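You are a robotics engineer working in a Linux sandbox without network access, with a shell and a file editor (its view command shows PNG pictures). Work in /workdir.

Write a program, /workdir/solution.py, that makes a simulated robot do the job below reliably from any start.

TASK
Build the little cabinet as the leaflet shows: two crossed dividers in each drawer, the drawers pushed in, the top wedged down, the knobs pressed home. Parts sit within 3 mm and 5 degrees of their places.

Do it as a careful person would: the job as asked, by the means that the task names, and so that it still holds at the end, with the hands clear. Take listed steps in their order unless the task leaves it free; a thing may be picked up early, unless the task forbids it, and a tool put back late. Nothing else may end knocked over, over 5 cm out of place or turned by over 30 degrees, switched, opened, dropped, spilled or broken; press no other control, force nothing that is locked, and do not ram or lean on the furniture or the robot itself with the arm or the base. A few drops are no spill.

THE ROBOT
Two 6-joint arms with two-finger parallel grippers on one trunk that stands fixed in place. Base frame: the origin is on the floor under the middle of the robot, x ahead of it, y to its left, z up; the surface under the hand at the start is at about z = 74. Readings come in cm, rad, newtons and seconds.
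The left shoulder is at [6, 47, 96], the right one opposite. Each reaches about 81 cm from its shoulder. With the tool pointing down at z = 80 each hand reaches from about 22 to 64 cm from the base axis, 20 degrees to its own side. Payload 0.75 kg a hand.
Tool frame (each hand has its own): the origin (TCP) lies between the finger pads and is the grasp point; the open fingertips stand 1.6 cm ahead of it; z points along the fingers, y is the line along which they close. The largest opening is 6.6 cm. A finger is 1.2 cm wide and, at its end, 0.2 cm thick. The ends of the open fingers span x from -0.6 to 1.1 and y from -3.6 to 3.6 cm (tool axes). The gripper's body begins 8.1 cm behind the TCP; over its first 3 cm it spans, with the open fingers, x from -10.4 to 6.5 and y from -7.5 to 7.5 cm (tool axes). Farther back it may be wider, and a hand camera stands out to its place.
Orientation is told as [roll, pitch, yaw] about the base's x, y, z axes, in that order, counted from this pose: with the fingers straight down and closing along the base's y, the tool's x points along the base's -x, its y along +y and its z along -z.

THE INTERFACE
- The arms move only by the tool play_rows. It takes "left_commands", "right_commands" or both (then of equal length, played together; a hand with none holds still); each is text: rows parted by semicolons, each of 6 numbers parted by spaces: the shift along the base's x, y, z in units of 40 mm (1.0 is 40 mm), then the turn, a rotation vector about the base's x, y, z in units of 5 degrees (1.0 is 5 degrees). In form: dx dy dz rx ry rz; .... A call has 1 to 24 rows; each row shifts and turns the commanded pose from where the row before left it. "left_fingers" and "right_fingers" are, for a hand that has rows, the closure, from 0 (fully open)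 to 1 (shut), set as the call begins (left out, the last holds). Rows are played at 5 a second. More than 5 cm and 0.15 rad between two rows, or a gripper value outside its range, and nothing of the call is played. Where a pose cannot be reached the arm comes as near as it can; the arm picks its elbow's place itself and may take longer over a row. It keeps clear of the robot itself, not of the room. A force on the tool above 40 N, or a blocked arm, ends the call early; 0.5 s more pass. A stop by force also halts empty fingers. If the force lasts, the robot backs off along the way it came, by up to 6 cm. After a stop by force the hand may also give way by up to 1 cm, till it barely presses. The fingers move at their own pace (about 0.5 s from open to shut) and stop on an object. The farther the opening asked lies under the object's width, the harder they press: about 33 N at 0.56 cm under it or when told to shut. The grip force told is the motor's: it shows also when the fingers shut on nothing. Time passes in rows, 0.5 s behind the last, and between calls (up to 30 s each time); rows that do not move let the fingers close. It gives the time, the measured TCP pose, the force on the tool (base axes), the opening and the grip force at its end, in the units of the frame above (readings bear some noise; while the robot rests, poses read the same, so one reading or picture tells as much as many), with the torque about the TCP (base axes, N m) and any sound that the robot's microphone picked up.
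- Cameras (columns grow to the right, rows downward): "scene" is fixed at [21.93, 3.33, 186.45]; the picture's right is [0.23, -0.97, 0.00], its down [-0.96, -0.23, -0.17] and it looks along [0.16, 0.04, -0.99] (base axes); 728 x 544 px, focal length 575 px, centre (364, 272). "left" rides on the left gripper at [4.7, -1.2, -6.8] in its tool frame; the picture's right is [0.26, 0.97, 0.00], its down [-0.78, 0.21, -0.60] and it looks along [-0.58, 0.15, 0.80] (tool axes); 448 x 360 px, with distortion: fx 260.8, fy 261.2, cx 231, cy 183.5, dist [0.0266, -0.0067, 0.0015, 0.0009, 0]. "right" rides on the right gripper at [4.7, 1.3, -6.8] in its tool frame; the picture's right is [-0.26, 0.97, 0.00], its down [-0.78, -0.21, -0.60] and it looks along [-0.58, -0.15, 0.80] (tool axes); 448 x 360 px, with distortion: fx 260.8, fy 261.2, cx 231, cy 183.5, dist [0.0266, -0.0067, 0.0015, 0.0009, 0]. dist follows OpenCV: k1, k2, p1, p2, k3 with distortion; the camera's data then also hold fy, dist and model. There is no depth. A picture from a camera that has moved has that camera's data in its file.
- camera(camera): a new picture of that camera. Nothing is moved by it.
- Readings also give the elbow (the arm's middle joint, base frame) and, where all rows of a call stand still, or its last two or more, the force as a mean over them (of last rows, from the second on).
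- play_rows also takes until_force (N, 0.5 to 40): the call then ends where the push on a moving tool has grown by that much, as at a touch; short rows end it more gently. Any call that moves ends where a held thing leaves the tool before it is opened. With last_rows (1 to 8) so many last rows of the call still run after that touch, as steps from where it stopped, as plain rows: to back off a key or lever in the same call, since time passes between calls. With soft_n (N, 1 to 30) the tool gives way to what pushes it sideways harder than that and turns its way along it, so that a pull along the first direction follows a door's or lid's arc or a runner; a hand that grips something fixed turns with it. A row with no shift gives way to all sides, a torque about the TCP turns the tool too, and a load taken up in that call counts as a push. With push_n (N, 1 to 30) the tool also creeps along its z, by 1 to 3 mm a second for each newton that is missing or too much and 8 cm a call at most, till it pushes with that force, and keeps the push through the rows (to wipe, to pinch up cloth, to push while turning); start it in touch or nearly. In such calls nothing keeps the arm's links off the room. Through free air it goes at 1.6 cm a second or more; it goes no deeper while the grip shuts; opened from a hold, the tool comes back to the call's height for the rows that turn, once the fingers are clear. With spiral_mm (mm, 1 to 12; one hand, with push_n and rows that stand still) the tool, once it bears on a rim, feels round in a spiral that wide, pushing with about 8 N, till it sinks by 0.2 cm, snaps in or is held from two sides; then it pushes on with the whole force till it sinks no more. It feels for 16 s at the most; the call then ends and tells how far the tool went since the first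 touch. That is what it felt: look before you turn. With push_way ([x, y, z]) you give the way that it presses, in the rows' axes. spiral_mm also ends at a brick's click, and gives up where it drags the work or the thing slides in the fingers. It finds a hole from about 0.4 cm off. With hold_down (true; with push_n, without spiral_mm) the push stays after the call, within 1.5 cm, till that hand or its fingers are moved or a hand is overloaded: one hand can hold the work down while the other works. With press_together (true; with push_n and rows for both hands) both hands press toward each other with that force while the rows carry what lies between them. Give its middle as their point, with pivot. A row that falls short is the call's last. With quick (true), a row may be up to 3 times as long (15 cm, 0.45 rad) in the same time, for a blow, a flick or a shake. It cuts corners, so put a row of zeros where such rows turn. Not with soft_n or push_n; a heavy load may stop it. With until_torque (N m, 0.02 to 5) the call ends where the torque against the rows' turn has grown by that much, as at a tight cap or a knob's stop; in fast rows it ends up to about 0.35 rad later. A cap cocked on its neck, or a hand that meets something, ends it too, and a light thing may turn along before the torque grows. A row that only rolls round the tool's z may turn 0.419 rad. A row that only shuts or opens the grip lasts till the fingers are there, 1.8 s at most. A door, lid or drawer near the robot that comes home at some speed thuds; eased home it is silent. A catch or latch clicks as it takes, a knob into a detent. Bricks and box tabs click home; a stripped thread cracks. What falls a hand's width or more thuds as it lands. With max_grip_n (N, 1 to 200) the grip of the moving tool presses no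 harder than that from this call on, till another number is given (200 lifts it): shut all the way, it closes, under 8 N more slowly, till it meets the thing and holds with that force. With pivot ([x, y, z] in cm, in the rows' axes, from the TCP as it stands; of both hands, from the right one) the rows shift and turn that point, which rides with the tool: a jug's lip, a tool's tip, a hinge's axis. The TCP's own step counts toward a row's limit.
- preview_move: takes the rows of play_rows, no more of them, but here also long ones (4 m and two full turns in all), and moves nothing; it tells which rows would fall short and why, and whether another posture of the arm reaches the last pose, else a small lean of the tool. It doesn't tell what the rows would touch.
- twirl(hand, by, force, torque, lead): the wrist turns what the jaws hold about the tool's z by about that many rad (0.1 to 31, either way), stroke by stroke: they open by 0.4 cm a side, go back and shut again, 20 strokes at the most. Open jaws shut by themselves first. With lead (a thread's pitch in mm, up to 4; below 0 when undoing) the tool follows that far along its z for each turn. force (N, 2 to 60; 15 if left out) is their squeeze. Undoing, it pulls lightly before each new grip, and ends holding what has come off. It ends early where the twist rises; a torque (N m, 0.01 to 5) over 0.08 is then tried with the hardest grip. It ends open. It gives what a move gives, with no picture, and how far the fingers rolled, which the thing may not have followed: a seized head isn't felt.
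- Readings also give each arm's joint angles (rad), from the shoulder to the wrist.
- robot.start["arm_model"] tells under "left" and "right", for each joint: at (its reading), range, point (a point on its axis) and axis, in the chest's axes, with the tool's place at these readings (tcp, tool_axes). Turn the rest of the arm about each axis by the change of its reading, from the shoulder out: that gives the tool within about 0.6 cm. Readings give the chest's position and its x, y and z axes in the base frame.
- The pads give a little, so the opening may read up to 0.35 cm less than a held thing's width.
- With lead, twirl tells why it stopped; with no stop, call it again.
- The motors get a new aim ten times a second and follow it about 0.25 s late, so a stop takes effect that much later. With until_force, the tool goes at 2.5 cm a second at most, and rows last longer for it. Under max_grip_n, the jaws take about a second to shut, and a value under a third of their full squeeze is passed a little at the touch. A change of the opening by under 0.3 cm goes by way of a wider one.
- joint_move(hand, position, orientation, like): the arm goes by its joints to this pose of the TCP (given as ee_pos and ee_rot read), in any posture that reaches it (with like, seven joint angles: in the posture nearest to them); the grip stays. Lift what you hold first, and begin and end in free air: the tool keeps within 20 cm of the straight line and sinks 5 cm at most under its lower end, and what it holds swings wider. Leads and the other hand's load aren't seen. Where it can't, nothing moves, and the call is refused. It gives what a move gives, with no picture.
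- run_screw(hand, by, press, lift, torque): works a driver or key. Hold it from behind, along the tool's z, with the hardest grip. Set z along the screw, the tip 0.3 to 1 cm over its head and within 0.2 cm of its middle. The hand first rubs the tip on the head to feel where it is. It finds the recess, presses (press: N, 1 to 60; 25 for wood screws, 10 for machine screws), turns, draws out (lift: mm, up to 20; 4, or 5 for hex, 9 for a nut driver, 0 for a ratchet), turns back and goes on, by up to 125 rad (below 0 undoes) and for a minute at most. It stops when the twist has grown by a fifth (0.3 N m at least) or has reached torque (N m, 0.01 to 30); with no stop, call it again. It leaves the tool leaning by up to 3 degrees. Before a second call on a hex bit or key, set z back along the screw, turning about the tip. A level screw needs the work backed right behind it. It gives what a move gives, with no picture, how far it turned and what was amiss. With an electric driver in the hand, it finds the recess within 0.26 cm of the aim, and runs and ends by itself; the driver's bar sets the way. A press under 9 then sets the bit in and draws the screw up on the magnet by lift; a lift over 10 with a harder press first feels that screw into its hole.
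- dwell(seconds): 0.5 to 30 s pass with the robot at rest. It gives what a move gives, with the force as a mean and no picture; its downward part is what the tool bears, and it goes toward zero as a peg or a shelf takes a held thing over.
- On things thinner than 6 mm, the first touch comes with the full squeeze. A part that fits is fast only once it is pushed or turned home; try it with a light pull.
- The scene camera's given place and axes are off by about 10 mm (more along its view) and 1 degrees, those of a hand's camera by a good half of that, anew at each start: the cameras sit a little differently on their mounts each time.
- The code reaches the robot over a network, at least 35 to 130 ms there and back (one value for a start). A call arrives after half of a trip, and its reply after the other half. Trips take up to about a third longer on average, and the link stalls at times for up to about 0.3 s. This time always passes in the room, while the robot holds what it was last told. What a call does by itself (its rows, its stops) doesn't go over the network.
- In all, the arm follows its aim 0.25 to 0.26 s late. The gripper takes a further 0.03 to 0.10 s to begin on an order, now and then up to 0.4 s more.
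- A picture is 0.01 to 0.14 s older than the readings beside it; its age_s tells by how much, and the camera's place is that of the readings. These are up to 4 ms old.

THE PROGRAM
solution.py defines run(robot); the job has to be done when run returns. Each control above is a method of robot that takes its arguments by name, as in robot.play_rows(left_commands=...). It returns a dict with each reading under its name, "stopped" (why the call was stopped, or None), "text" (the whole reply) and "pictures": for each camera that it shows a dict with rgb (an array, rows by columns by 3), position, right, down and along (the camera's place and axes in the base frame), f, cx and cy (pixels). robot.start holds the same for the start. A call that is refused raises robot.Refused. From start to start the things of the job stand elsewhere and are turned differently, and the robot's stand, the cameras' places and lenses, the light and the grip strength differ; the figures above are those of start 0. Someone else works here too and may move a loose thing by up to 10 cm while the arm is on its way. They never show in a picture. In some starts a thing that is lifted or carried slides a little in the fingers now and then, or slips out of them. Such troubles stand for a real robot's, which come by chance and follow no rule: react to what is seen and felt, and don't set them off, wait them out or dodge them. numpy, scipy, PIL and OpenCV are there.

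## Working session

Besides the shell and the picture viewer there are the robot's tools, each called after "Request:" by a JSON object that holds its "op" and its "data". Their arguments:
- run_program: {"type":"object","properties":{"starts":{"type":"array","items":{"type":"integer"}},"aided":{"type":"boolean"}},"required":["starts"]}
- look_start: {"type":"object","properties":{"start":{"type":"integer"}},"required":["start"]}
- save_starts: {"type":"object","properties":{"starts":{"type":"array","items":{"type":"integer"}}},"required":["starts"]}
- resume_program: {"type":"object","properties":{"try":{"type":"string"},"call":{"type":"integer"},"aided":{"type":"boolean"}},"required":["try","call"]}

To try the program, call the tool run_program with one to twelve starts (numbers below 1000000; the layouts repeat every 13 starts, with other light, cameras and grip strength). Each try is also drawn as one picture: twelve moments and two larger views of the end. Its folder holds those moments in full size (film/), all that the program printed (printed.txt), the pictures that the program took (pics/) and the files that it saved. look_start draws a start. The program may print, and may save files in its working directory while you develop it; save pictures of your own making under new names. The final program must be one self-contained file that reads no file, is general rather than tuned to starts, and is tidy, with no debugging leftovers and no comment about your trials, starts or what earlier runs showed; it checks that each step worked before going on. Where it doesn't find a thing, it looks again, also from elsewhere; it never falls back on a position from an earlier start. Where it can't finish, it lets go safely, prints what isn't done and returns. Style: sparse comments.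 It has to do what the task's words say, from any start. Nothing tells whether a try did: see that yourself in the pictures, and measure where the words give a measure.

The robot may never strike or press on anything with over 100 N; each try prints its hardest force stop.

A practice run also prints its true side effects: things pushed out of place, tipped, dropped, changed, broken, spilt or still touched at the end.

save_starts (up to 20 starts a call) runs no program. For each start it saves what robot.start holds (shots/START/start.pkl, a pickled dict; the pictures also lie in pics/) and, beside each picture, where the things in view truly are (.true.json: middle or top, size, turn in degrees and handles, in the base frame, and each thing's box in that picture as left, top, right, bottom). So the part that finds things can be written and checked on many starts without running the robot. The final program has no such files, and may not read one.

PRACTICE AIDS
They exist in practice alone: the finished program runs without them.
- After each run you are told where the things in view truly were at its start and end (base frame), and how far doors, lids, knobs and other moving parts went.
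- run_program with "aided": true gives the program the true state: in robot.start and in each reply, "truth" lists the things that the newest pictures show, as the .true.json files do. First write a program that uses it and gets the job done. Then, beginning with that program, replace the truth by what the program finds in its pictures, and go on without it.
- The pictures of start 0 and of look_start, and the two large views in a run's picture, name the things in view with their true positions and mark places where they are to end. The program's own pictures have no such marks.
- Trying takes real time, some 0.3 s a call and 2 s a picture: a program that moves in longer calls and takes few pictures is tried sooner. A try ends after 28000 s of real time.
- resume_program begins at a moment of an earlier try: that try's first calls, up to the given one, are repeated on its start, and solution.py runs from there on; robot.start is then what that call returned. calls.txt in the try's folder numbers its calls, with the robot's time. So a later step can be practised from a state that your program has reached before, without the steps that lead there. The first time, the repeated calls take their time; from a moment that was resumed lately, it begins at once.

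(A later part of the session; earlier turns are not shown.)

View /workdir/v/a.png

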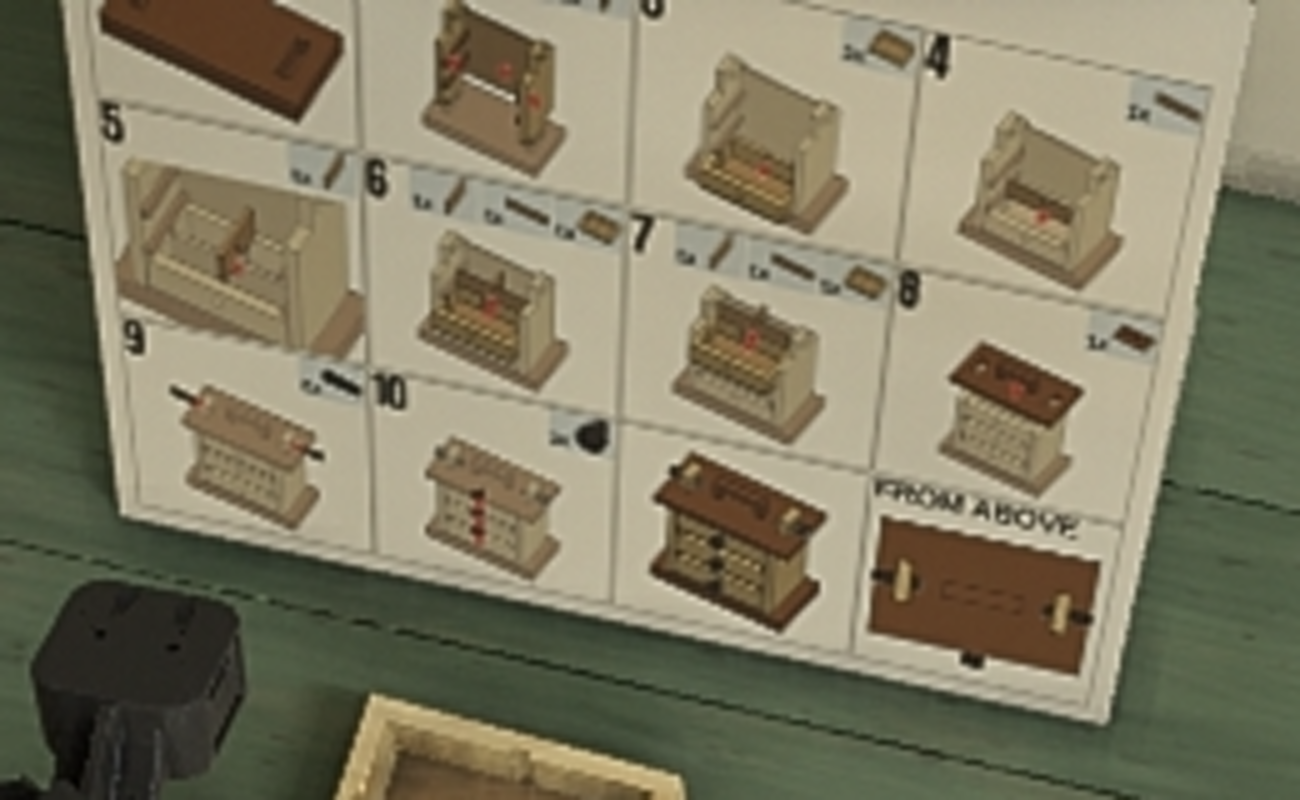

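Request:
{"op": "run_program", "data": {"starts": [0]}}

```text
start 0: the program ran to its end; ended at 14 s after 20 calls; force stops 0; side effects: none; picture: runs/003_start0/film.png
truly, at the start (base frame, cm): cabinet foot middle [51.0, 7.7, 75.1], turned 78.0 degrees; cabinet side middle [51.3, -7.9, 83.7], turned -90.0 degrees; cabinet side middle [51.3, -14.1, 83.7], turned -90.0 degrees; cabinet back middle [51.3, -19.7, 81.0], turned 0.0 degrees; cabinet top middle [33.0, -11.1, 76.0], turned -95.0 degrees; tusk wedge middle [54.0, -30.4, 74.6], turned -61.0 degrees; tusk wedge middle [47.3, -37.9, 74.6], turned -6.0 degrees; drawer box middle [32.4, 26.7, 75.8], turned -96.0 degrees; long divider middle [30.6, 44.0, 76.1], turned -90.0 degrees; short divider middle [35.0, 44.0, 76.1], turned -90.0 degrees; drawer box middle [44.5, 28.1, 75.8], turned -91.0 degrees; long divider middle [39.6, 44.0, 76.1], turned -90.0 degrees; short divider middle [44.0, 44.0, 76.1], turned -90.0 degrees; drawer box middle [56.5, 28.2, 75.8], turned -92.0 degrees; long divider middle [48.6, 44.0, 76.1], turned -90.0 degrees; short divider middle [53.0, 44.0, 76.1], turned -90.0 degrees
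truly, at the end (base frame, cm): cabinet foot middle [51.0, 7.7, 75.1], turned 78.0 degrees; cabinet side middle [51.3, -7.9, 83.7], turned -90.0 degrees; cabinet side middle [51.3, -14.1, 83.7], turned -90.0 degrees; cabinet back middle [51.3, -19.7, 81.0], turned 0.0 degrees; cabinet top middle [33.0, -11.1, 76.0], turned -95.0 degrees; tusk wedge middle [54.0, -30.4, 74.6], turned -61.0 degrees; tusk wedge middle [47.3, -37.9, 74.6], turned -6.0 degrees; drawer box middle [32.4, 26.7, 75.8], turned -96.0 degrees; long divider middle [30.6, 44.0, 76.1], turned -90.0 degrees; short divider middle [35.0, 44.0, 76.1], turned -90.0 degrees; drawer box middle [44.5, 28.1, 75.8], turned -91.0 degrees; long divider middle [39.6, 44.0, 76.1], turned -90.0 degrees; short divider middle [44.0, 44.0, 76.1], turned -90.0 degrees; drawer box middle [56.5, 28.2, 75.8], turned -92.0 degrees; long divider middle [48.6, 44.0, 76.1], turned -90.0 degrees; short divider middle [53.0, 44.0, 76.1], turned -90.0 degrees
'right_elbow', "left joints allow a turn about the tool's z of", 'chest position', 'chest axes', 'pictures']) dict_keys([])
time: 1.5
left_ee_pos: [37.96, 29.66, 102.52]
left_ee_rot: [0.009, 0.014, -0.002]
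left_ft_force: [1.3, -1.2, 0.5]
left_mean force: [1.45, -0.65, 0.67]
left_ft_torque: [0.07, 0.05, -0.05]
left_finger_gap: 6.6
left_gripper_force: 0.0
left_joint angles: [0.497, 0.031, 0.0, 1.651, 0.0, 1.478, 0.494]
left_elbow: [11.85, 43.72, 125.66]
right_ee_pos: [34.72, -5.87, 102.91]
right_ee_rot: [-0.021, 0.014, 0.005]
right_ft_force: [0.4, 1.1, 1.1]
right_mean force: [0.52, 0.99, 0.71]
right_ft_torque: [0.03, 0.01, -0.01]
right_finger_gap: 6.6
right_gripper_force: 0.2
right_joint angles: [0.962, 0.562, 0.0, 0.852, 0.0, 1.752, 0.955]
right_elbow: [17.74, -29.8, 118.24]
left joints allow a turn about the tool's z of: [3.491, -2.443]
chest position: [0.01, -0.02, 96.01]
chest axes: [[1.0, 0.0, 0.0], [0.0, 1.0, 0.0], [0.0, 0.0, 1.0]]
right [35, -45, 105] [0, 0, 0] -> [35.17, -44.88, 104.52] [-0.005, 0.019, 0.0] 3.4 None
time: 3.4
left_ee_pos: [37.95, 29.65, 102.51]
left_ee_rot: [0.009, 0.014, -0.002]
left_ft_force: [1.2, -0.4, 0.7]
left_ft_torque: [0.0, 0.05, -0.01]
left_finger_gap: 6.6
left_gripper_force: 0.1
left_joint angles: [0.497, 0.031, 0.0, 1.651, 0.0, 1.477, 0.494]
left_elbow: [11.85, 43.72, 125.66]
right_ee_pos: [35.17, -44.88, 104.52]
right_ee_rot: [-0.005, 0.019, 0.0]
right_ft_force: [3.4, 0.3, 1.4]
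right_ft_torque: [-0.04, 0.02, -0.06]
right_finger_gap: 6.6
right_gripper_force: 0.1
right_joint angles: [0.075, -0.204, 0.0, 1.845, -0.005, 1.522, 0.075]
right_elbow: [5.73, -46.92, 126.84]
chest position: [0.01, -0.02, 96.01]
chest axes: [[1.0, -0.0001, 0.0], [0.0001, 1.0, 0.0], [0.0, 0.0, 1.0]]
taken dict_keys(['stopped', 'text', 'taken', 'pictures'])
left [50, 30, 100] [0, -0.5, 0] -> [49.75, 29.81, 99.58] [0.005, -0.482, -0.011] 4.9 None
left [58, 38, 98] [0, -0.5, 0] -> [57.42, 38.22, 96.89] [0.009, -0.471, 0.002] 6.0 None
left [58, 28, 98] [0, -0.5, 0] -> [57.5, 27.94, 96.84] [0.01, -0.475, -0.014] 7.0 None
left [58, 18, 98] [0, -0.5, 0] -> [57.58, 18.0, 96.75] [0.016, -0.475, -0.016] 8.2 None
left [60, 38, 90] [0, -0.5, 0] -> [59.69, 38.12, 88.01] [0.007, -0.459, 0.002] 9.6 None
left [60, 28, 90] [0, -0.5, 0] -> [59.3, 27.91, 88.85] [0.008, -0.475, -0.016] 10.6 None
left [60, 18, 90] [0, -0.5, 0] -> [59.37, 18.04, 88.73] [0.014, -0.475, -0.017] 11.8 None
left [35, 55, 105] [0, 0, 0] -> [35.21, 54.98, 104.36] [0.0, 0.016, -0.002] 13.6 None
```

```bash
cd /workdir; ls runs/003_start0 runs/003_start0/pics runs/003_start0/film; cat runs/003_start0/calls.txt | head -8; head -20 runs/003_start0/printed.txt; python3 -c "
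import cv2,glob,numpy as np
f=sorted(glob.glob('runs/003_start0/pics/*left.png'))
print(f)
ims=[cv2.resize(cv2.imread(x)[::-1,::-1],None,fx=1.4,fy=1.4,interpolation=cv2.INTER_CUBIC) for x in f[-6:]]
cv2.imwrite('v/a.png',np.vstack([np.hstack(ims[:3]),np.hstack(ims[3:])]))
"
```

```text
runs/003_start0:
calls.txt
film
film.png
pics
printed.txt
solution.py

runs/003_start0/film:
00_0s.png
01_0s.png
02_6s.png
03_6s.png
04_6s.png
05_12s.png
06_12s.png
07_14s.png
08_14s.png
09_14s.png
10_14s.png
11_14s.png

runs/003_start0/pics:
000_left.json
000_left.png
000_right.json
000_right.png
000_scene.json
000_scene.png
004_right.json
004_right.png
006_left.json
006_left.png
009_left.json
009_left.png
011_left.json
011_left.png
013_left.json
013_left.png
015_left.json
015_left.png
017_left.json
017_left.png
020_left.json
020_left.png
022_scene.json
022_scene.png
1 0.8 s play_rows
2 1.5 s play_rows
3 3.4 s joint_move
4 3.5 s camera
5 4.9 s joint_move
6 5.0 s camera
7 6.0 s joint_move
8 6.0 s camera
time: 0.8
left_ee_pos: [37.96, 29.66, 102.52]
left_ee_rot: [0.009, 0.014, -0.002]
left_ft_force: [0.9, -0.8, 0.5]
left_mean force: [1.17, -0.84, 0.52]
left_ft_torque: [0.03, 0.04, 0.0]
left_finger_gap: 6.6
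left_gripper_force: 0.0
left_joint angles: [0.497, 0.031, 0.0, 1.649, 0.0, 1.478, 0.494]
left_elbow: [12.06, 43.76, 125.54]
right_ee_pos: [34.72, -5.87, 102.91]
right_ee_rot: [-0.021, 0.014, 0.005]
right_ft_force: [-0.4, 0.8, 0.5]
right_mean force: [0.59, 0.59, 0.57]
right_ft_torque: [-0.02, 0.0, 0.0]
right_finger_gap: 6.6
right_gripper_force: 0.0
right_joint angles: [0.962, 0.562, 0.0, 0.852, 0.0, 1.752, 0.955]
right_elbow: [17.74, -29.8, 118.24]
left joints allow a turn about the tool's z of: [3.491, -2.443]
['runs/003_start0/pics/000_left.png', 'runs/003_start0/pics/006_left.png', 'runs/003_start0/pics/009_left.png', 'runs/003_start0/pics/011_left.png', 'runs/003_start0/pics/013_left.png', 'runs/003_start0/pics/015_left.png', 'runs/003_start0/pics/017_left.png', 'runs/003_start0/pics/020_left.png']
```

View /workdir/v/a.png

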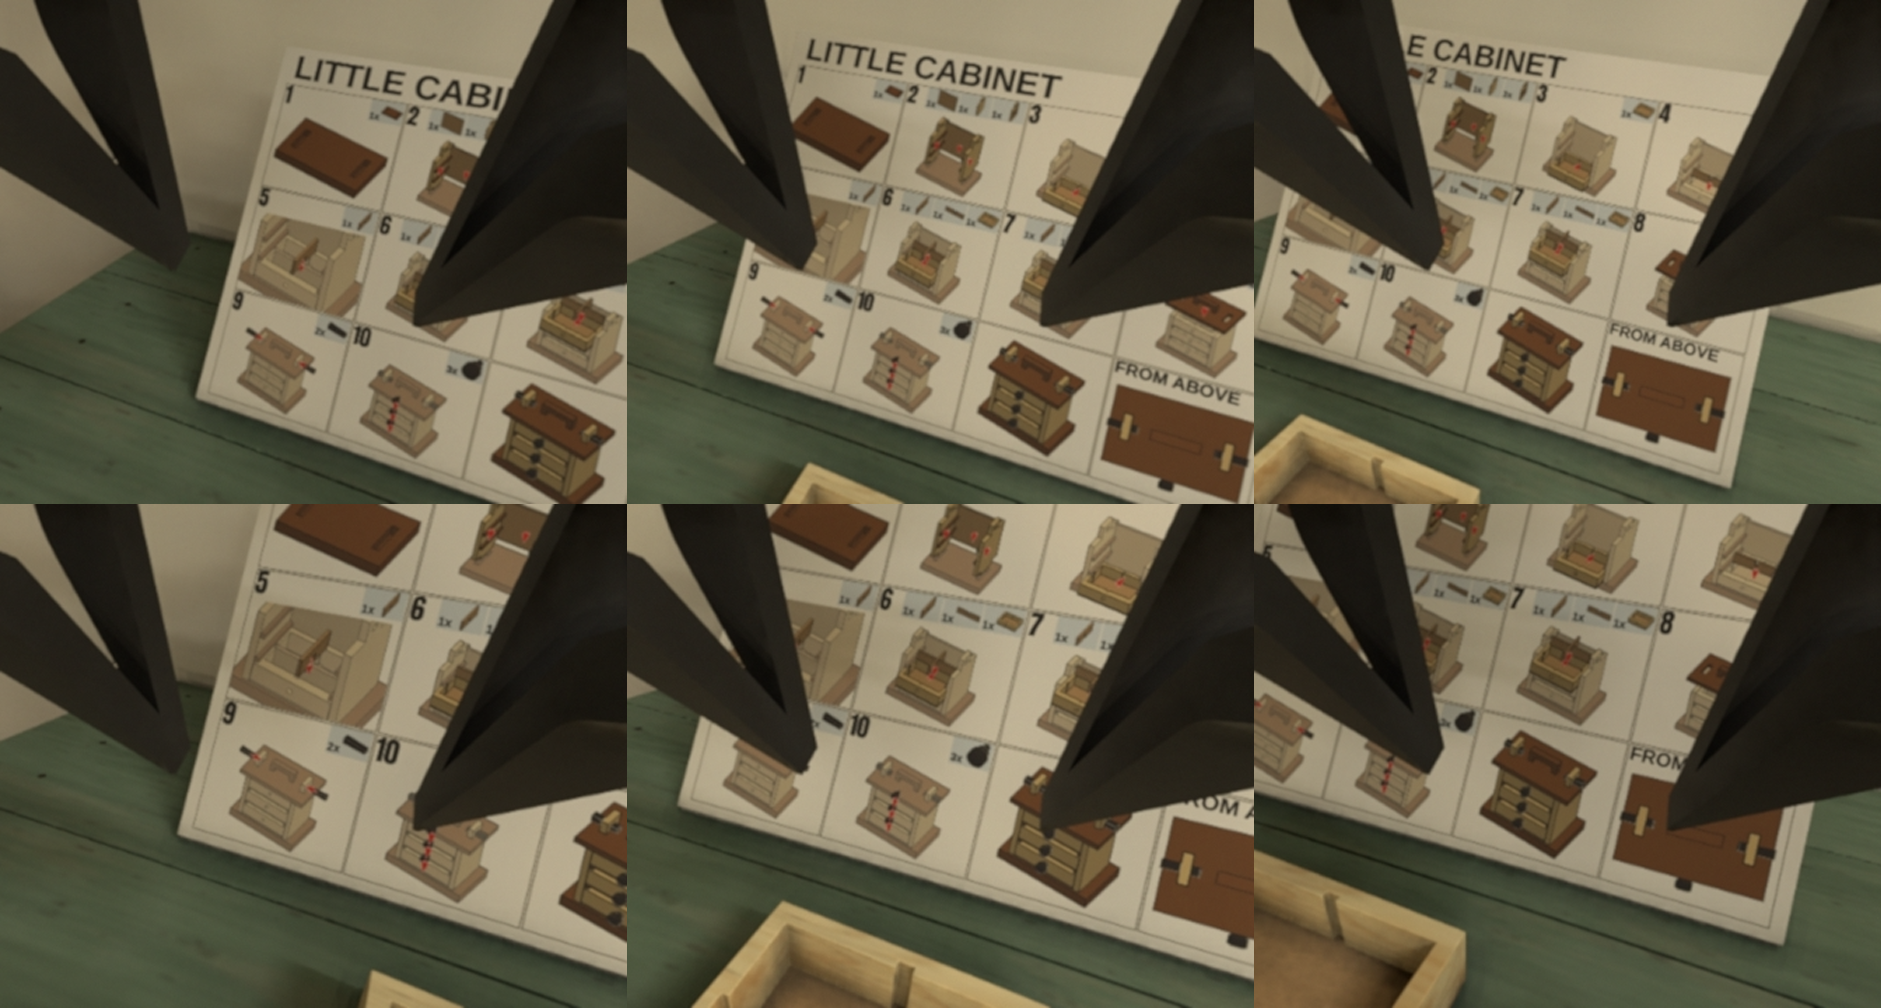

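View /workdir/runs/003_start0/film.png

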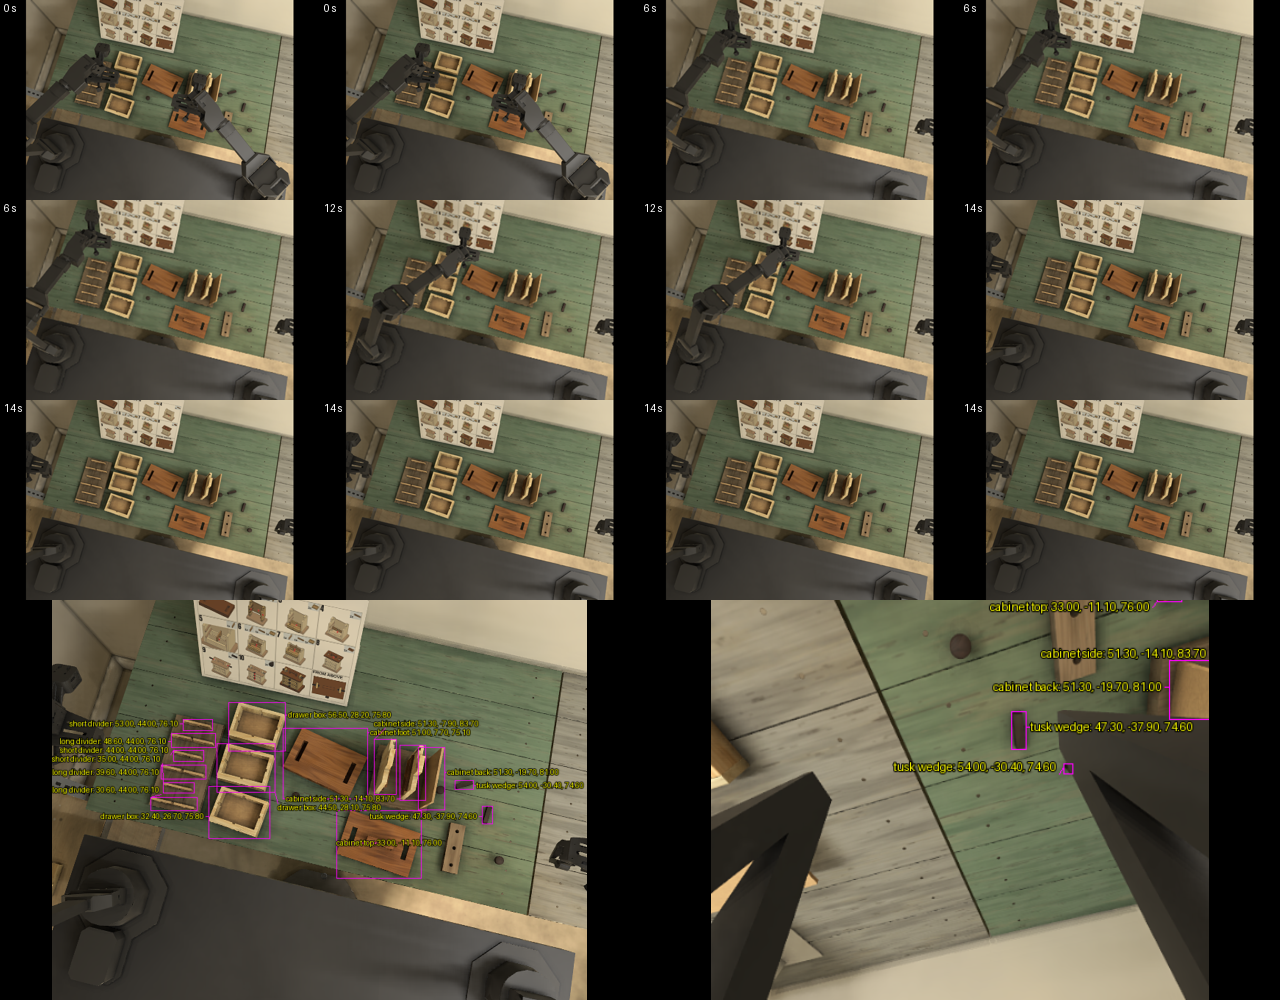

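```bash
cd /workdir; python3 -c "
import pickle,cv2,numpy as np
for c in ['left','right']:
  ims=[]
  for s in range(13):
    d=pickle.load(open(f'shots/{s}/start.pkl','rb'))
    p=d['pictures'][c]
    im=p['rgb'][::-1,::-1,::-1].copy()
    g=cv2.cvtColor(im,cv2.COLOR_BGR2GRAY).astype(np.float32)
    print(c,s,p['f'],p['fy'],p['cx'],p['cy'],p['dist'],cv2.Laplacian(g,cv2.CV_32F).var().round(),g.mean().round())
    cv2.putText(im,str(s),(10,30),0,1,(0,255,255),2)
    ims.append(im)
  cv2.imwrite(f'v/{c}.png',np.vstack([np.hstack(ims[4*k:4*k+4]) for k in range(3)]))
"
```

```text
left 0 260.8 261.2 231.0 183.5 [ 0.0266 -0.0067  0.0015  0.0009  0.    ] 75.0 91.0
left 1 260.8 261.2 231.0 183.5 [ 0.0266 -0.0067  0.0015  0.0009  0.    ] 409.0 74.0
left 2 260.8 261.2 231.0 183.5 [ 0.0266 -0.0067  0.0015  0.0009  0.    ] 284.0 102.0
left 3 260.8 261.2 231.0 183.5 [ 0.0266 -0.0067  0.0015  0.0009  0.    ] 188.0 121.0
left 4 260.8 261.2 231.0 183.5 [ 0.0266 -0.0067  0.0015  0.0009  0.    ] 142.0 99.0
left 5 260.8 261.2 231.0 183.5 [ 0.0266 -0.0067  0.0015  0.0009  0.    ] 197.0 97.0
left 6 260.8 261.2 231.0 183.5 [ 0.0266 -0.0067  0.0015  0.0009  0.    ] 273.0 99.0
left 7 260.8 261.2 231.0 183.5 [ 0.0266 -0.0067  0.0015  0.0009  0.    ] 190.0 101.0
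left 8 260.8 261.2 231.0 183.5 [ 0.0266 -0.0067  0.0015  0.0009  0.    ] 195.0 105.0
left 9 260.8 261.2 231.0 183.5 [ 0.0266 -0.0067  0.0015  0.0009  0.    ] 262.0 117.0
left 10 260.8 261.2 231.0 183.5 [ 0.0266 -0.0067  0.0015  0.0009  0.    ] 303.0 79.0
left 11 260.8 261.2 231.0 183.5 [ 0.0266 -0.0067  0.0015  0.0009  0.    ] 78.0 84.0
left 12 260.8 261.2 231.0 183.5 [ 0.0266 -0.0067  0.0015  0.0009  0.    ] 64.0 100.0
right 0 260.8 261.2 231.0 183.5 [ 0.0266 -0.0067  0.0015  0.0009  0.    ] 498.0 98.0
right 1 260.8 261.2 231.0 183.5 [ 0.0266 -0.0067  0.0015  0.0009  0.    ] 167.0 102.0
right 2 260.8 261.2 231.0 183.5 [ 0.0266 -0.0067  0.0015  0.0009  0.    ] 273.0 123.0
right 3 260.8 261.2 231.0 183.5 [ 0.0266 -0.0067  0.0015  0.0009  0.    ] 296.0 135.0
right 4 260.8 261.2 231.0 183.5 [ 0.0266 -0.0067  0.0015  0.0009  0.    ] 707.0 118.0
right 5 260.8 261.2 231.0 183.5 [ 0.0266 -0.0067  0.0015  0.0009  0.    ] 81.0 78.0
right 6 260.8 261.2 231.0 183.5 [ 0.0266 -0.0067  0.0015  0.0009  0.    ] 178.0 113.0
right 7 260.8 261.2 231.0 183.5 [ 0.0266 -0.0067  0.0015  0.0009  0.    ] 58.0 133.0
right 8 260.8 261.2 231.0 183.5 [ 0.0266 -0.0067  0.0015  0.0009  0.    ] 179.0 126.0
right 9 260.8 261.2 231.0 183.5 [ 0.0266 -0.0067  0.0015  0.0009  0.    ] 144.0 113.0
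right 10 260.8 261.2 231.0 183.5 [ 0.0266 -0.0067  0.0015  0.0009  0.    ] 44.0 108.0
right 11 260.8 261.2 231.0 183.5 [ 0.0266 -0.0067  0.0015  0.0009  0.    ] 35.0 90.0
right 12 260.8 261.2 231.0 183.5 [ 0.0266 -0.0067  0.0015  0.0009  0.    ] 272.0 106.0
```

View /workdir/v/right.png

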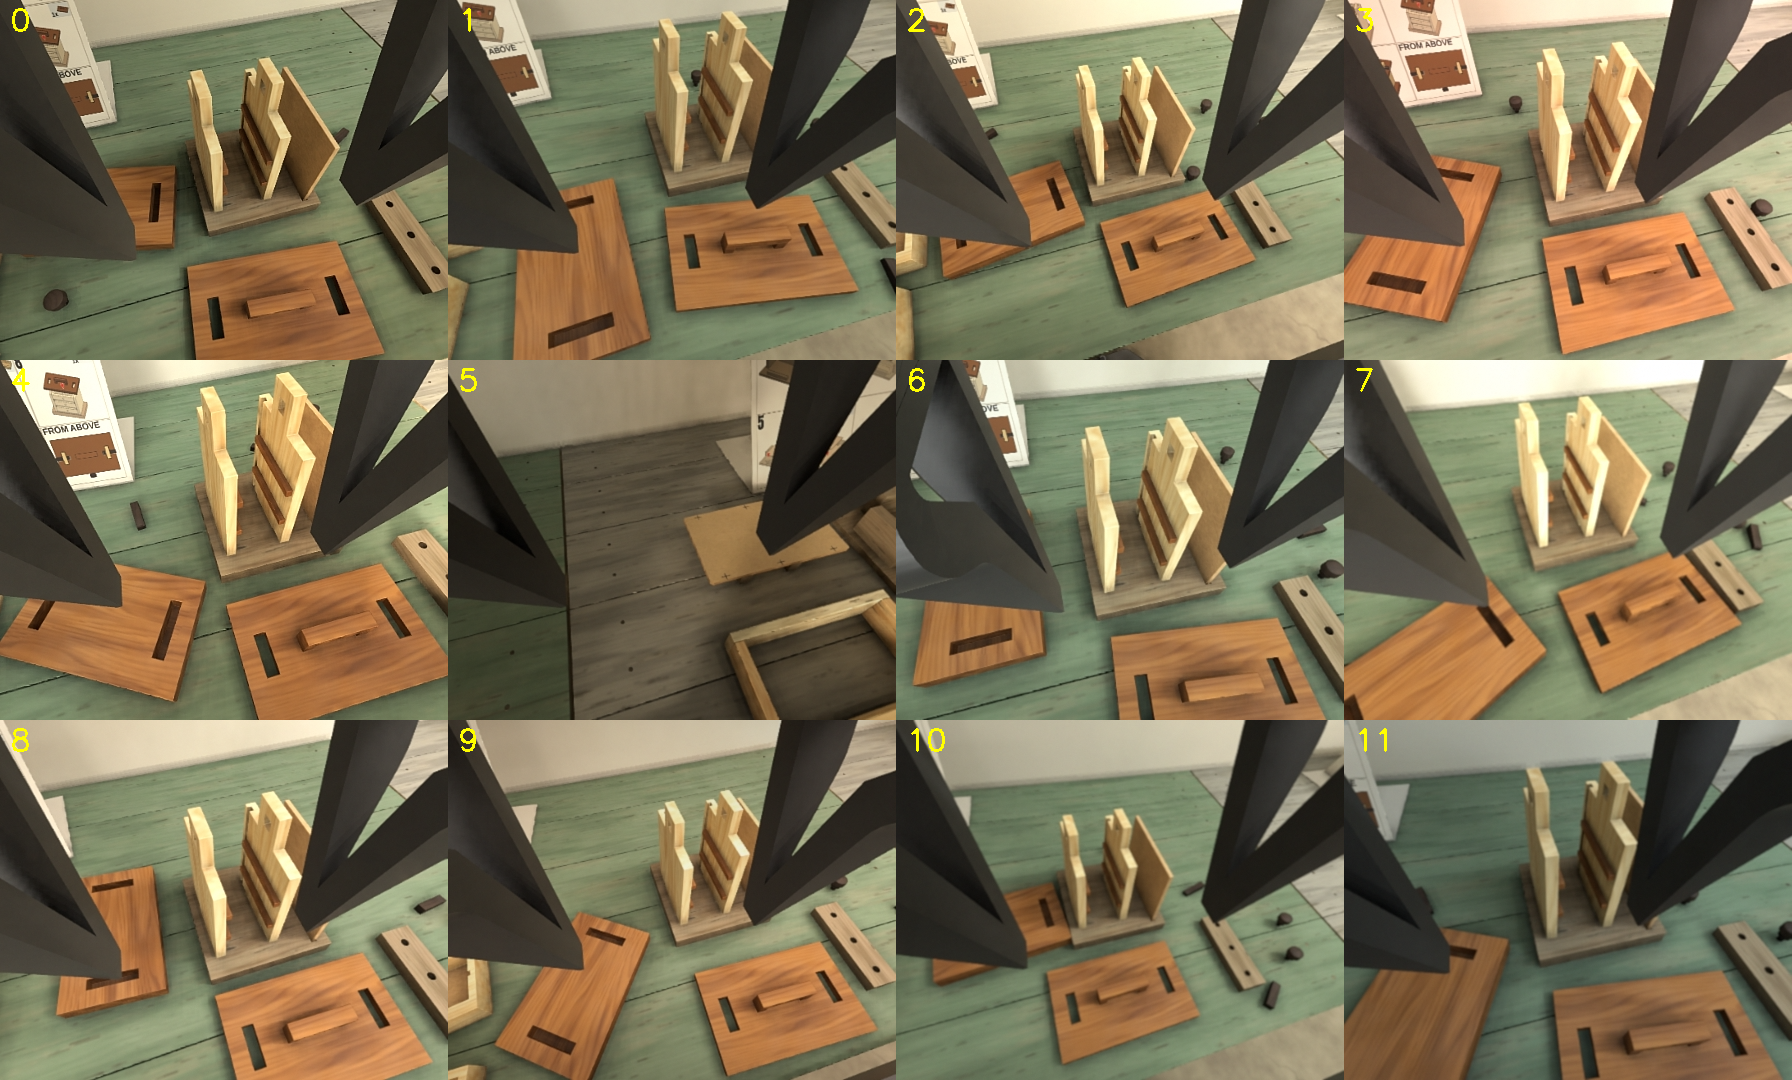

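View /workdir/v/left.png

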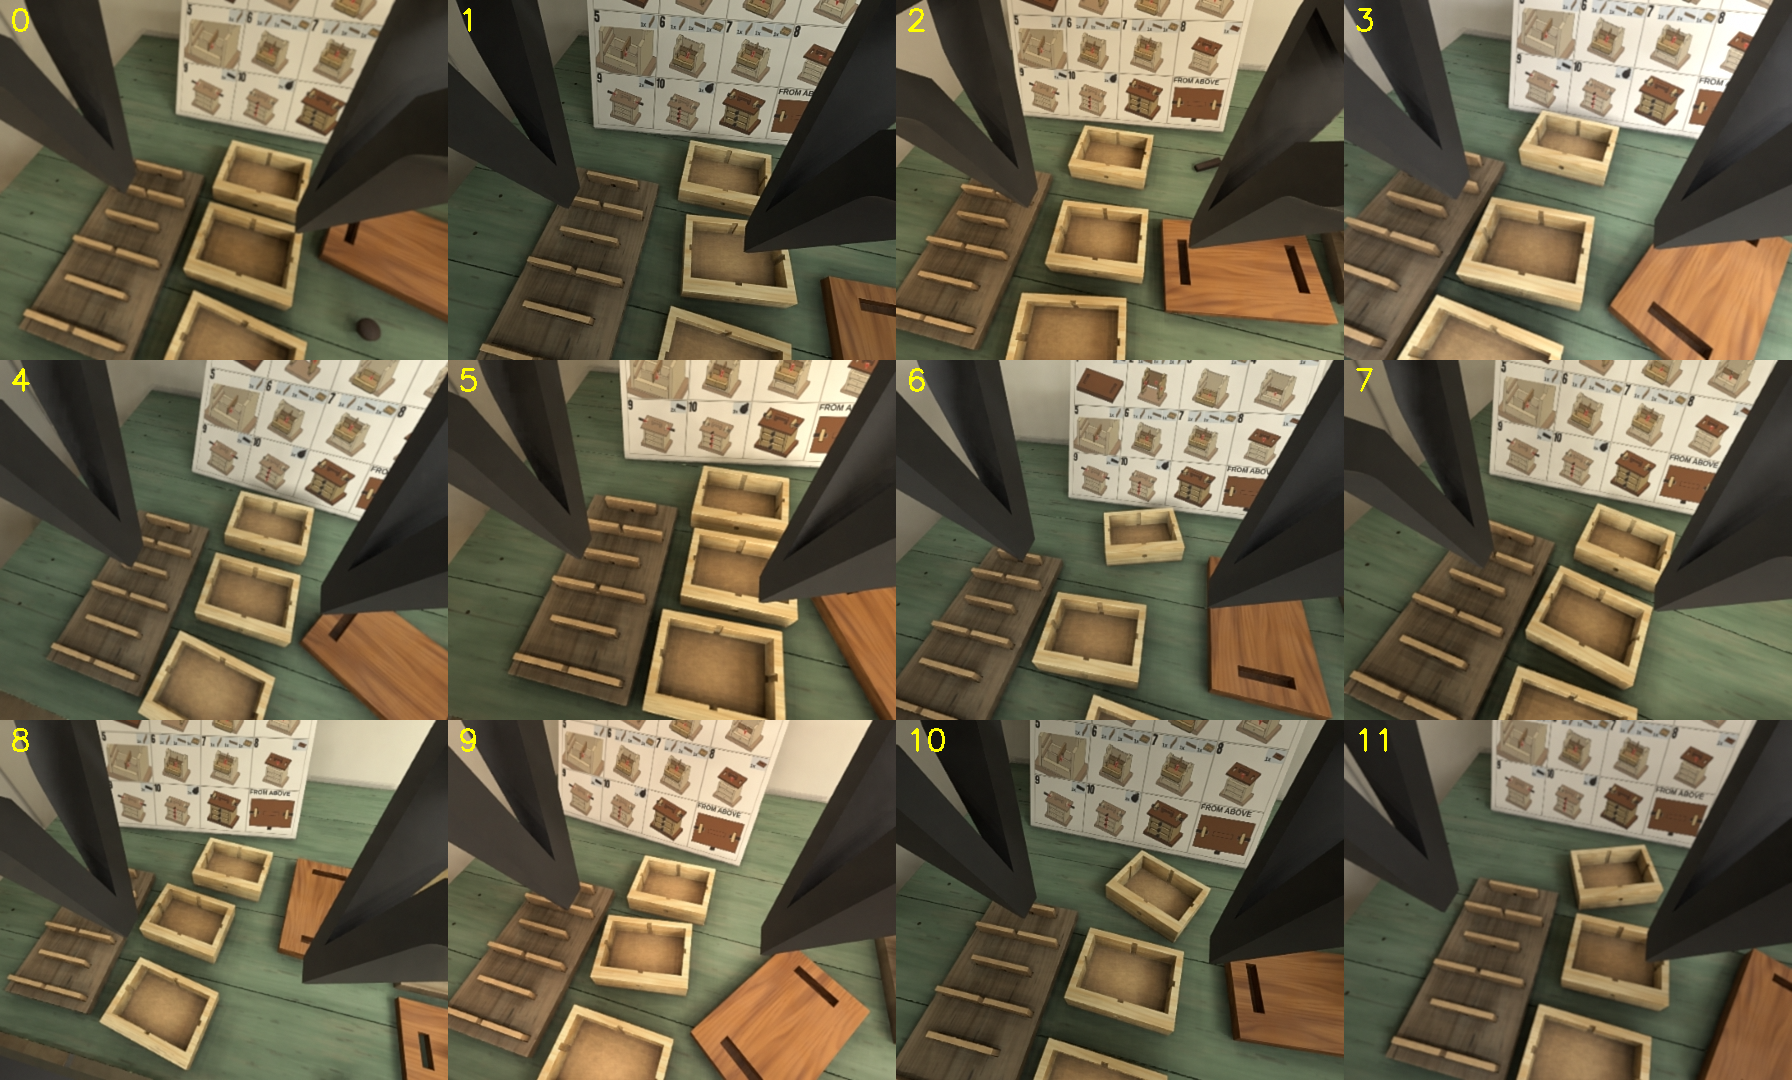

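```bash
cd /workdir; grep -o '{"name": "drawer knob[^}]*}' shots/*/pics/*.true.json
cat > solution.py <<'EOF'
import numpy as np, cv2, pickle
from scipy.spatial.transform import Rotation as Rot
R0=np.diag([-1.,1,-1])
def rot(rpy): return Rot.from_euler('xyz',rpy).as_matrix()@R0
def rpy(R): return Rot.from_matrix(R@R0.T).as_euler('xyz')
CAM={'left':np.array([4.7,-1.2,-6.8]),'right':np.array([4.7,1.3,-6.8])}
def run(robot):
    log=[]
    def jm(h,p,o):
        try:
            r=robot.joint_move(hand=h,position=[float(x) for x in p],orientation=[float(x) for x in o])
            print(h,np.round(p,1),np.round(o,2),'->',r[h+'_ee_pos'],r[h+'_ee_rot'],r['time'],r['stopped'])
            return r
        except robot.Refused as e:
            print('refused',h,p,o,e)
    def look(h,t,d,yaw,pitch,name,ang=18):
        R=Rot.from_euler('z',yaw,degrees=True).as_matrix()@Rot.from_euler('y',-pitch,degrees=True).as_matrix()@R0
        a=np.radians(ang)
        v=np.array([-np.sin(a),-CAM[h][1]*0.06,np.cos(a)]); v/=np.linalg.norm(v)
        p=np.array(t)-R@(v*d+CAM[h])
        r=jm(h,p,rpy(R))
        if r:
            c=robot.camera(camera=h)['pictures'][h]
            log.append((name,h,{k:v for k,v in r.items()},c))
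    jm('left',[30,55,105],[0,0,0])
    F=[42.3,7.9,76.2]
    for y in (0,60,120): look('right',F,22,y,0,'foot',22)
    look('right',[45.6,14.4,76.2],14,63,0,'foot')
    look('right',[39,1.4,76.2],14,63,0,'foot')
    look('right',[39,1.4,76.2],14,-27,0,'foot')
    jm('right',[35,-10,105],[0,0,0])
    T=[34.1,-15,76]
    for y in (0,90): look('right',T,22,y,0,'top',22)
    look('right',[34.1,-22,76],14,90,0,'top')
    look('right',[34.1,-15,77],16,40,25,'top')
    jm('right',[35,-15,105],[0,0,0])
    look('right',[51.3,-12,92],18,0,0,'side')
    look('right',[51.3,-12,92],18,90,0,'side')
    look('right',[51.3,-14,91],14,90,35,'side')
    look('right',[51.3,-14,91],14,50,35,'side')
    look('right',[51.3,-11,86],24,10,35,'side')
    look('right',[55,-14,90],14,0,0,'side')
    jm('right',[40,-30,105],[0,0,0])
    look('right',[56.9,3.7,74.6],12,7,0,'wedge')
    look('right',[56.9,3.7,74.6],12,97,0,'wedge')
    look('right',[56.9,3.7,74.6],14,60,15,'wedge')
    jm('right',[45,-10,108],[0,0,0])
    jm('right',[35,-45,105],[0,0,0])
    s=robot.camera(camera='scene')['pictures']['scene']
    D=[31.7,29.1,77.6]
    for y in (0,-90,60): look('left',D,17,y,0,'drawer',22)
    look('left',[27,29.5,76],13,0,30,'drawer')
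    look('left',[35,44,77],17,0,0,'div',22)
    look('left',[30.6,44,77],14,0,25,'div',22)
    look('left',[35,44,77],14,-90,0,'div',22)
    jm('left',[45,15,105],[0,0,0])
    look('left',[51.3,-8,86],22,-70,40,'side')
    look('left',[51.3,-11,91],15,-70,30,'side')
    jm('left',[35,35,105],[0,0,0])
    pickle.dump((log,s),open('log.pkl','wb'))
EOF
```

```text
shots/2/pics/000_left.true.json:{"name": "drawer knob", "centre": [51.2, -41.8, 75.5], "size": [2.2, 2.2, 3.0], "yaw": -105.0, "tilt": 0, "foot_top_z": [74.0, 77.0]}
shots/2/pics/000_right.true.json:{"name": "drawer knob", "centre": [51.2, -41.8, 75.5], "size": [2.2, 2.2, 3.0], "yaw": -105.0, "tilt": 0, "foot_top_z": [74.0, 77.0]}
shots/2/pics/000_scene.true.json:{"name": "drawer knob", "centre": [51.2, -41.8, 75.5], "size": [2.2, 2.2, 3.0], "yaw": -105.0, "tilt": 0, "foot_top_z": [74.0, 77.0], "box": [609, 290, 621, 301]}
shots/9/pics/000_left.true.json:{"name": "drawer knob", "centre": [64.4, -28.6, 75.5], "size": [2.2, 2.2, 3.0], "yaw": -27.0, "tilt": 0, "foot_top_z": [74.0, 77.0]}
shots/9/pics/000_right.true.json:{"name": "drawer knob", "centre": [64.4, -28.6, 75.5], "size": [2.2, 2.2, 3.0], "yaw": -27.0, "tilt": 0, "foot_top_z": [74.0, 77.0]}
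shots/9/pics/000_scene.true.json:{"name": "drawer knob", "centre": [64.4, -28.6, 75.5], "size": [2.2, 2.2, 3.0], "yaw": -27.0, "tilt": 0, "foot_top_z": [74.0, 77.0], "box": [523, 211, 534, 222]}
```

Request:
{"op": "run_program", "data": {"starts": [4]}}

```text
start 4: the program ran to its end; ended at 47 s after 54 calls; force stops 0; side effects: none; picture: runs/004_start4/film.png
truly, at the start (base frame, cm): cabinet foot middle [42.3, 7.9, 75.1], turned 63.0 degrees; cabinet side middle [51.3, -7.9, 83.7], turned -90.0 degrees; cabinet side middle [51.3, -14.1, 83.7], turned -90.0 degrees; cabinet back middle [51.3, -19.7, 81.0], turned 0.0 degrees; cabinet top middle [34.1, -15.0, 76.0], turned -90.0 degrees; tusk wedge middle [65.7, -19.2, 74.6], turned -130.0 degrees; tusk wedge middle [56.9, 3.7, 74.6], turned 7.0 degrees; drawer box middle [31.7, 29.1, 75.8], turned -96.0 degrees; long divider middle [30.6, 44.0, 76.1], turned -90.0 degrees; short divider middle [35.0, 44.0, 76.1], turned -90.0 degrees; drawer box middle [45.0, 27.7, 75.8], turned -89.0 degrees; long divider middle [39.6, 44.0, 76.1], turned -90.0 degrees; short divider middle [44.0, 44.0, 76.1], turned -90.0 degrees; drawer box middle [58.2, 27.5, 75.8], turned -90.0 degrees; long divider middle [48.6, 44.0, 76.1], turned -90.0 degrees; short divider middle [53.0, 44.0, 76.1], turned -90.0 degrees
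truly, at the end (base frame, cm): cabinet foot middle [42.3, 7.9, 75.1], turned 63.0 degrees; cabinet side middle [51.3, -7.9, 83.7], turned -90.0 degrees; cabinet side middle [51.3, -14.1, 83.7], turned -90.0 degrees; cabinet back middle [51.3, -19.7, 81.0], turned 0.0 degrees; cabinet top middle [34.1, -15.0, 76.0], turned -90.0 degrees; tusk wedge middle [65.7, -19.2, 74.6], turned -130.0 degrees; tusk wedge middle [56.9, 3.7, 74.6], turned 7.0 degrees; drawer box middle [31.7, 29.1, 75.8], turned -96.0 degrees; long divider middle [30.6, 44.0, 76.1], turned -90.0 degrees; drawer box middle [45.0, 27.7, 75.8], turned -89.0 degrees; long divider middle [39.6, 44.0, 76.1], turned -90.0 degrees; short divider middle [44.0, 44.0, 76.1], turned -90.0 degrees; drawer box middle [58.2, 27.5, 75.8], turned -90.0 degrees; long divider middle [48.6, 44.0, 76.1], turned -90.0 degrees; short divider middle [53.0, 44.0, 76.1], turned -90.0 degrees; drawer knob middle [47.9, -33.1, 75.5], turned -57.0 degrees
 -17.92, 83.58] [-0.007, -0.41, 0.696] 13.6 None
right [ 35 -15 105] [0 0 0] -> [34.69, -15.05, 104.15] [-0.019, 0.012, 0.01] 15.9 None
refused right [ 50.45453782 -11.90025158 102.26717767] [0. 0. 0.] it found no way there; nothing moved
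refused right [ 51.20025158 -12.84546218 102.26717767] [0.         0.         1.57079633] it found no way there; nothing moved
right [ 51.5 -17.4  96.5] [ 0.   -0.61  1.57] -> [51.31, -17.42, 95.93] [0.017, -0.599, 1.562] 18.4 None
right [ 49.3 -16.7  96.5] [-0.   -0.61  0.87] -> [49.23, -16.95, 94.78] [0.01, -0.574, 0.873] 19.9 None
right [ 40.  -12.4  97.5] [ 0.   -0.61  0.17] -> [40.09, -12.64, 96.05] [-0.028, -0.587, 0.19] 21.9 None
refused right [ 55.38686275 -14.21130678  96.47447152] [0. 0. 0.] it found no way there; nothing moved
right [ 40 -30 105] [0 0 0] -> [39.89, -29.98, 103.55] [-0.019, 0.031, -0.004] 23.6 None
refused right [57.94025468  3.45813797 79.17811844] [0.         0.         0.12217305] it found no way there; nothing moved
refused right [57.14186203  4.74025468 79.17811844] [0.         0.         1.69296937] it found no way there; nothing moved
refused right [56.43197913  2.46675051 80.9539867 ] [ 1.11022302e-16 -2.61799388e-01  1.04719755e+00] it found no way there; nothing moved
refused right [45, -10, 108] [0, 0, 0] it found no way there; nothing moved
right [ 35 -45 105] [0 0 0] -> [35.05, -44.87, 104.46] [0.0, 0.018, -0.002] 25.0 None
left [30.  29.1 86.5] [0. 0. 0.] -> [30.11, 29.29, 86.43] [0.003, 0.007, -0.006] 26.9 None
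left [31.7 30.8 86.5] [ 0.    0.   -1.57] -> [31.14, 30.91, 86.06] [-0.014, 0.01, -1.566] 28.9 None
left [30.9 27.7 86.5] [0.   0.   1.05] -> [30.52, 28.14, 86.07] [0.016, -0.002, 1.046] 31.8 None
left [24.8 29.8 81.1] [ 0.   -0.52  0.  ] -> [24.78, 30.0, 80.82] [0.012, -0.517, -0.002] 34.0 None
left [33.3 44.  85.9] [0. 0. 0.] -> [32.63, 43.96, 85.19] [0.007, 0.028, -0.003] 36.4 None
left [27.5 44.2 82.3] [ 0.   -0.44  0.  ] -> [27.42, 44.41, 82.11] [0.009, -0.426, 0.004] 38.1 None
left [35.2 44.5 83.1] [ 0.    0.   -1.57] -> [34.61, 44.49, 82.74] [-0.013, 0.005, -1.571] 40.7 None
left [ 45  15 105] [0 0 0] -> [45.02, 15.22, 104.06] [0.012, 0.017, -0.001] 43.3 None
left [47.3  1.9 95.4] [ 0.   -0.7  -1.22] -> [47.42, 2.21, 93.04] [-0.031, -0.654, -1.197] 45.2 None
refused left [50.16766958 -7.52993811 97.47207127] [ 0.         -0.52359878 -1.22173048] it found no way there; nothing moved
left [ 35  35 105] [0 0 0] -> [35.13, 34.79, 104.36] [0.007, 0.015, -0.007] 47.0 None
```

```bash
cd /workdir; ls runs/004_start4; cat > sheet.py <<'EOF'
import cv2,numpy as np,sys,glob,os
def sheet(files,out='v/a.png',cols=3,sc=1.4,flip=True):
    ims=[]
    for f in files:
        im=cv2.imread(f) if isinstance(f,str) else f
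        if isinstance(f,str) and flip and 'scene' not in f and 'film' not in f: im=im[::-1,::-1]
        im=cv2.resize(im,(int(448*sc),int(360*sc)),interpolation=cv2.INTER_CUBIC)
        if isinstance(f,str): cv2.putText(im,os.path.basename(f)[:-4],(5,20),0,0.6,(0,255,255),1)
        ims.append(im)
    while len(ims)%cols: ims.append(ims[0]*0)
    cv2.imwrite(out,np.vstack([np.hstack(ims[i:i+cols]) for i in range(0,len(ims),cols)]))
if __name__=='__main__':
    sheet(sys.argv[4:],sys.argv[1],int(sys.argv[2]),float(sys.argv[3]))
EOF
ls runs/004_start4/pics/*.png | xargs -n1 basename | tr '\n' ' '; python3 sheet.py v/a.png 3 1.4 $(ls runs/004_start4/pics/*right.png | tail -n +2 | head -6);  python3 sheet.py v/b.png 3 1.4 $(ls runs/004_start4/pics/*right.png | tail -n +8 | head -6); python3 sheet.py v/c.png 3 1.4 $(ls runs/004_start4/pics/*left.png | tail -n +2 | head -9)
```

```text
calls.txt
film
film.png
log.pkl
pics
printed.txt
solution.py
000_left.png 000_right.png 000_scene.png 007_right.png 010_right.png 013_right.png 016_right.png 018_right.png 020_right.png 026_right.png 028_right.png 031_right.png 039_scene.png 041_left.png 043_left.png 046_left.png 048_left.png 050_left.png 053_left.png 055_left.png 059_left.png 
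```

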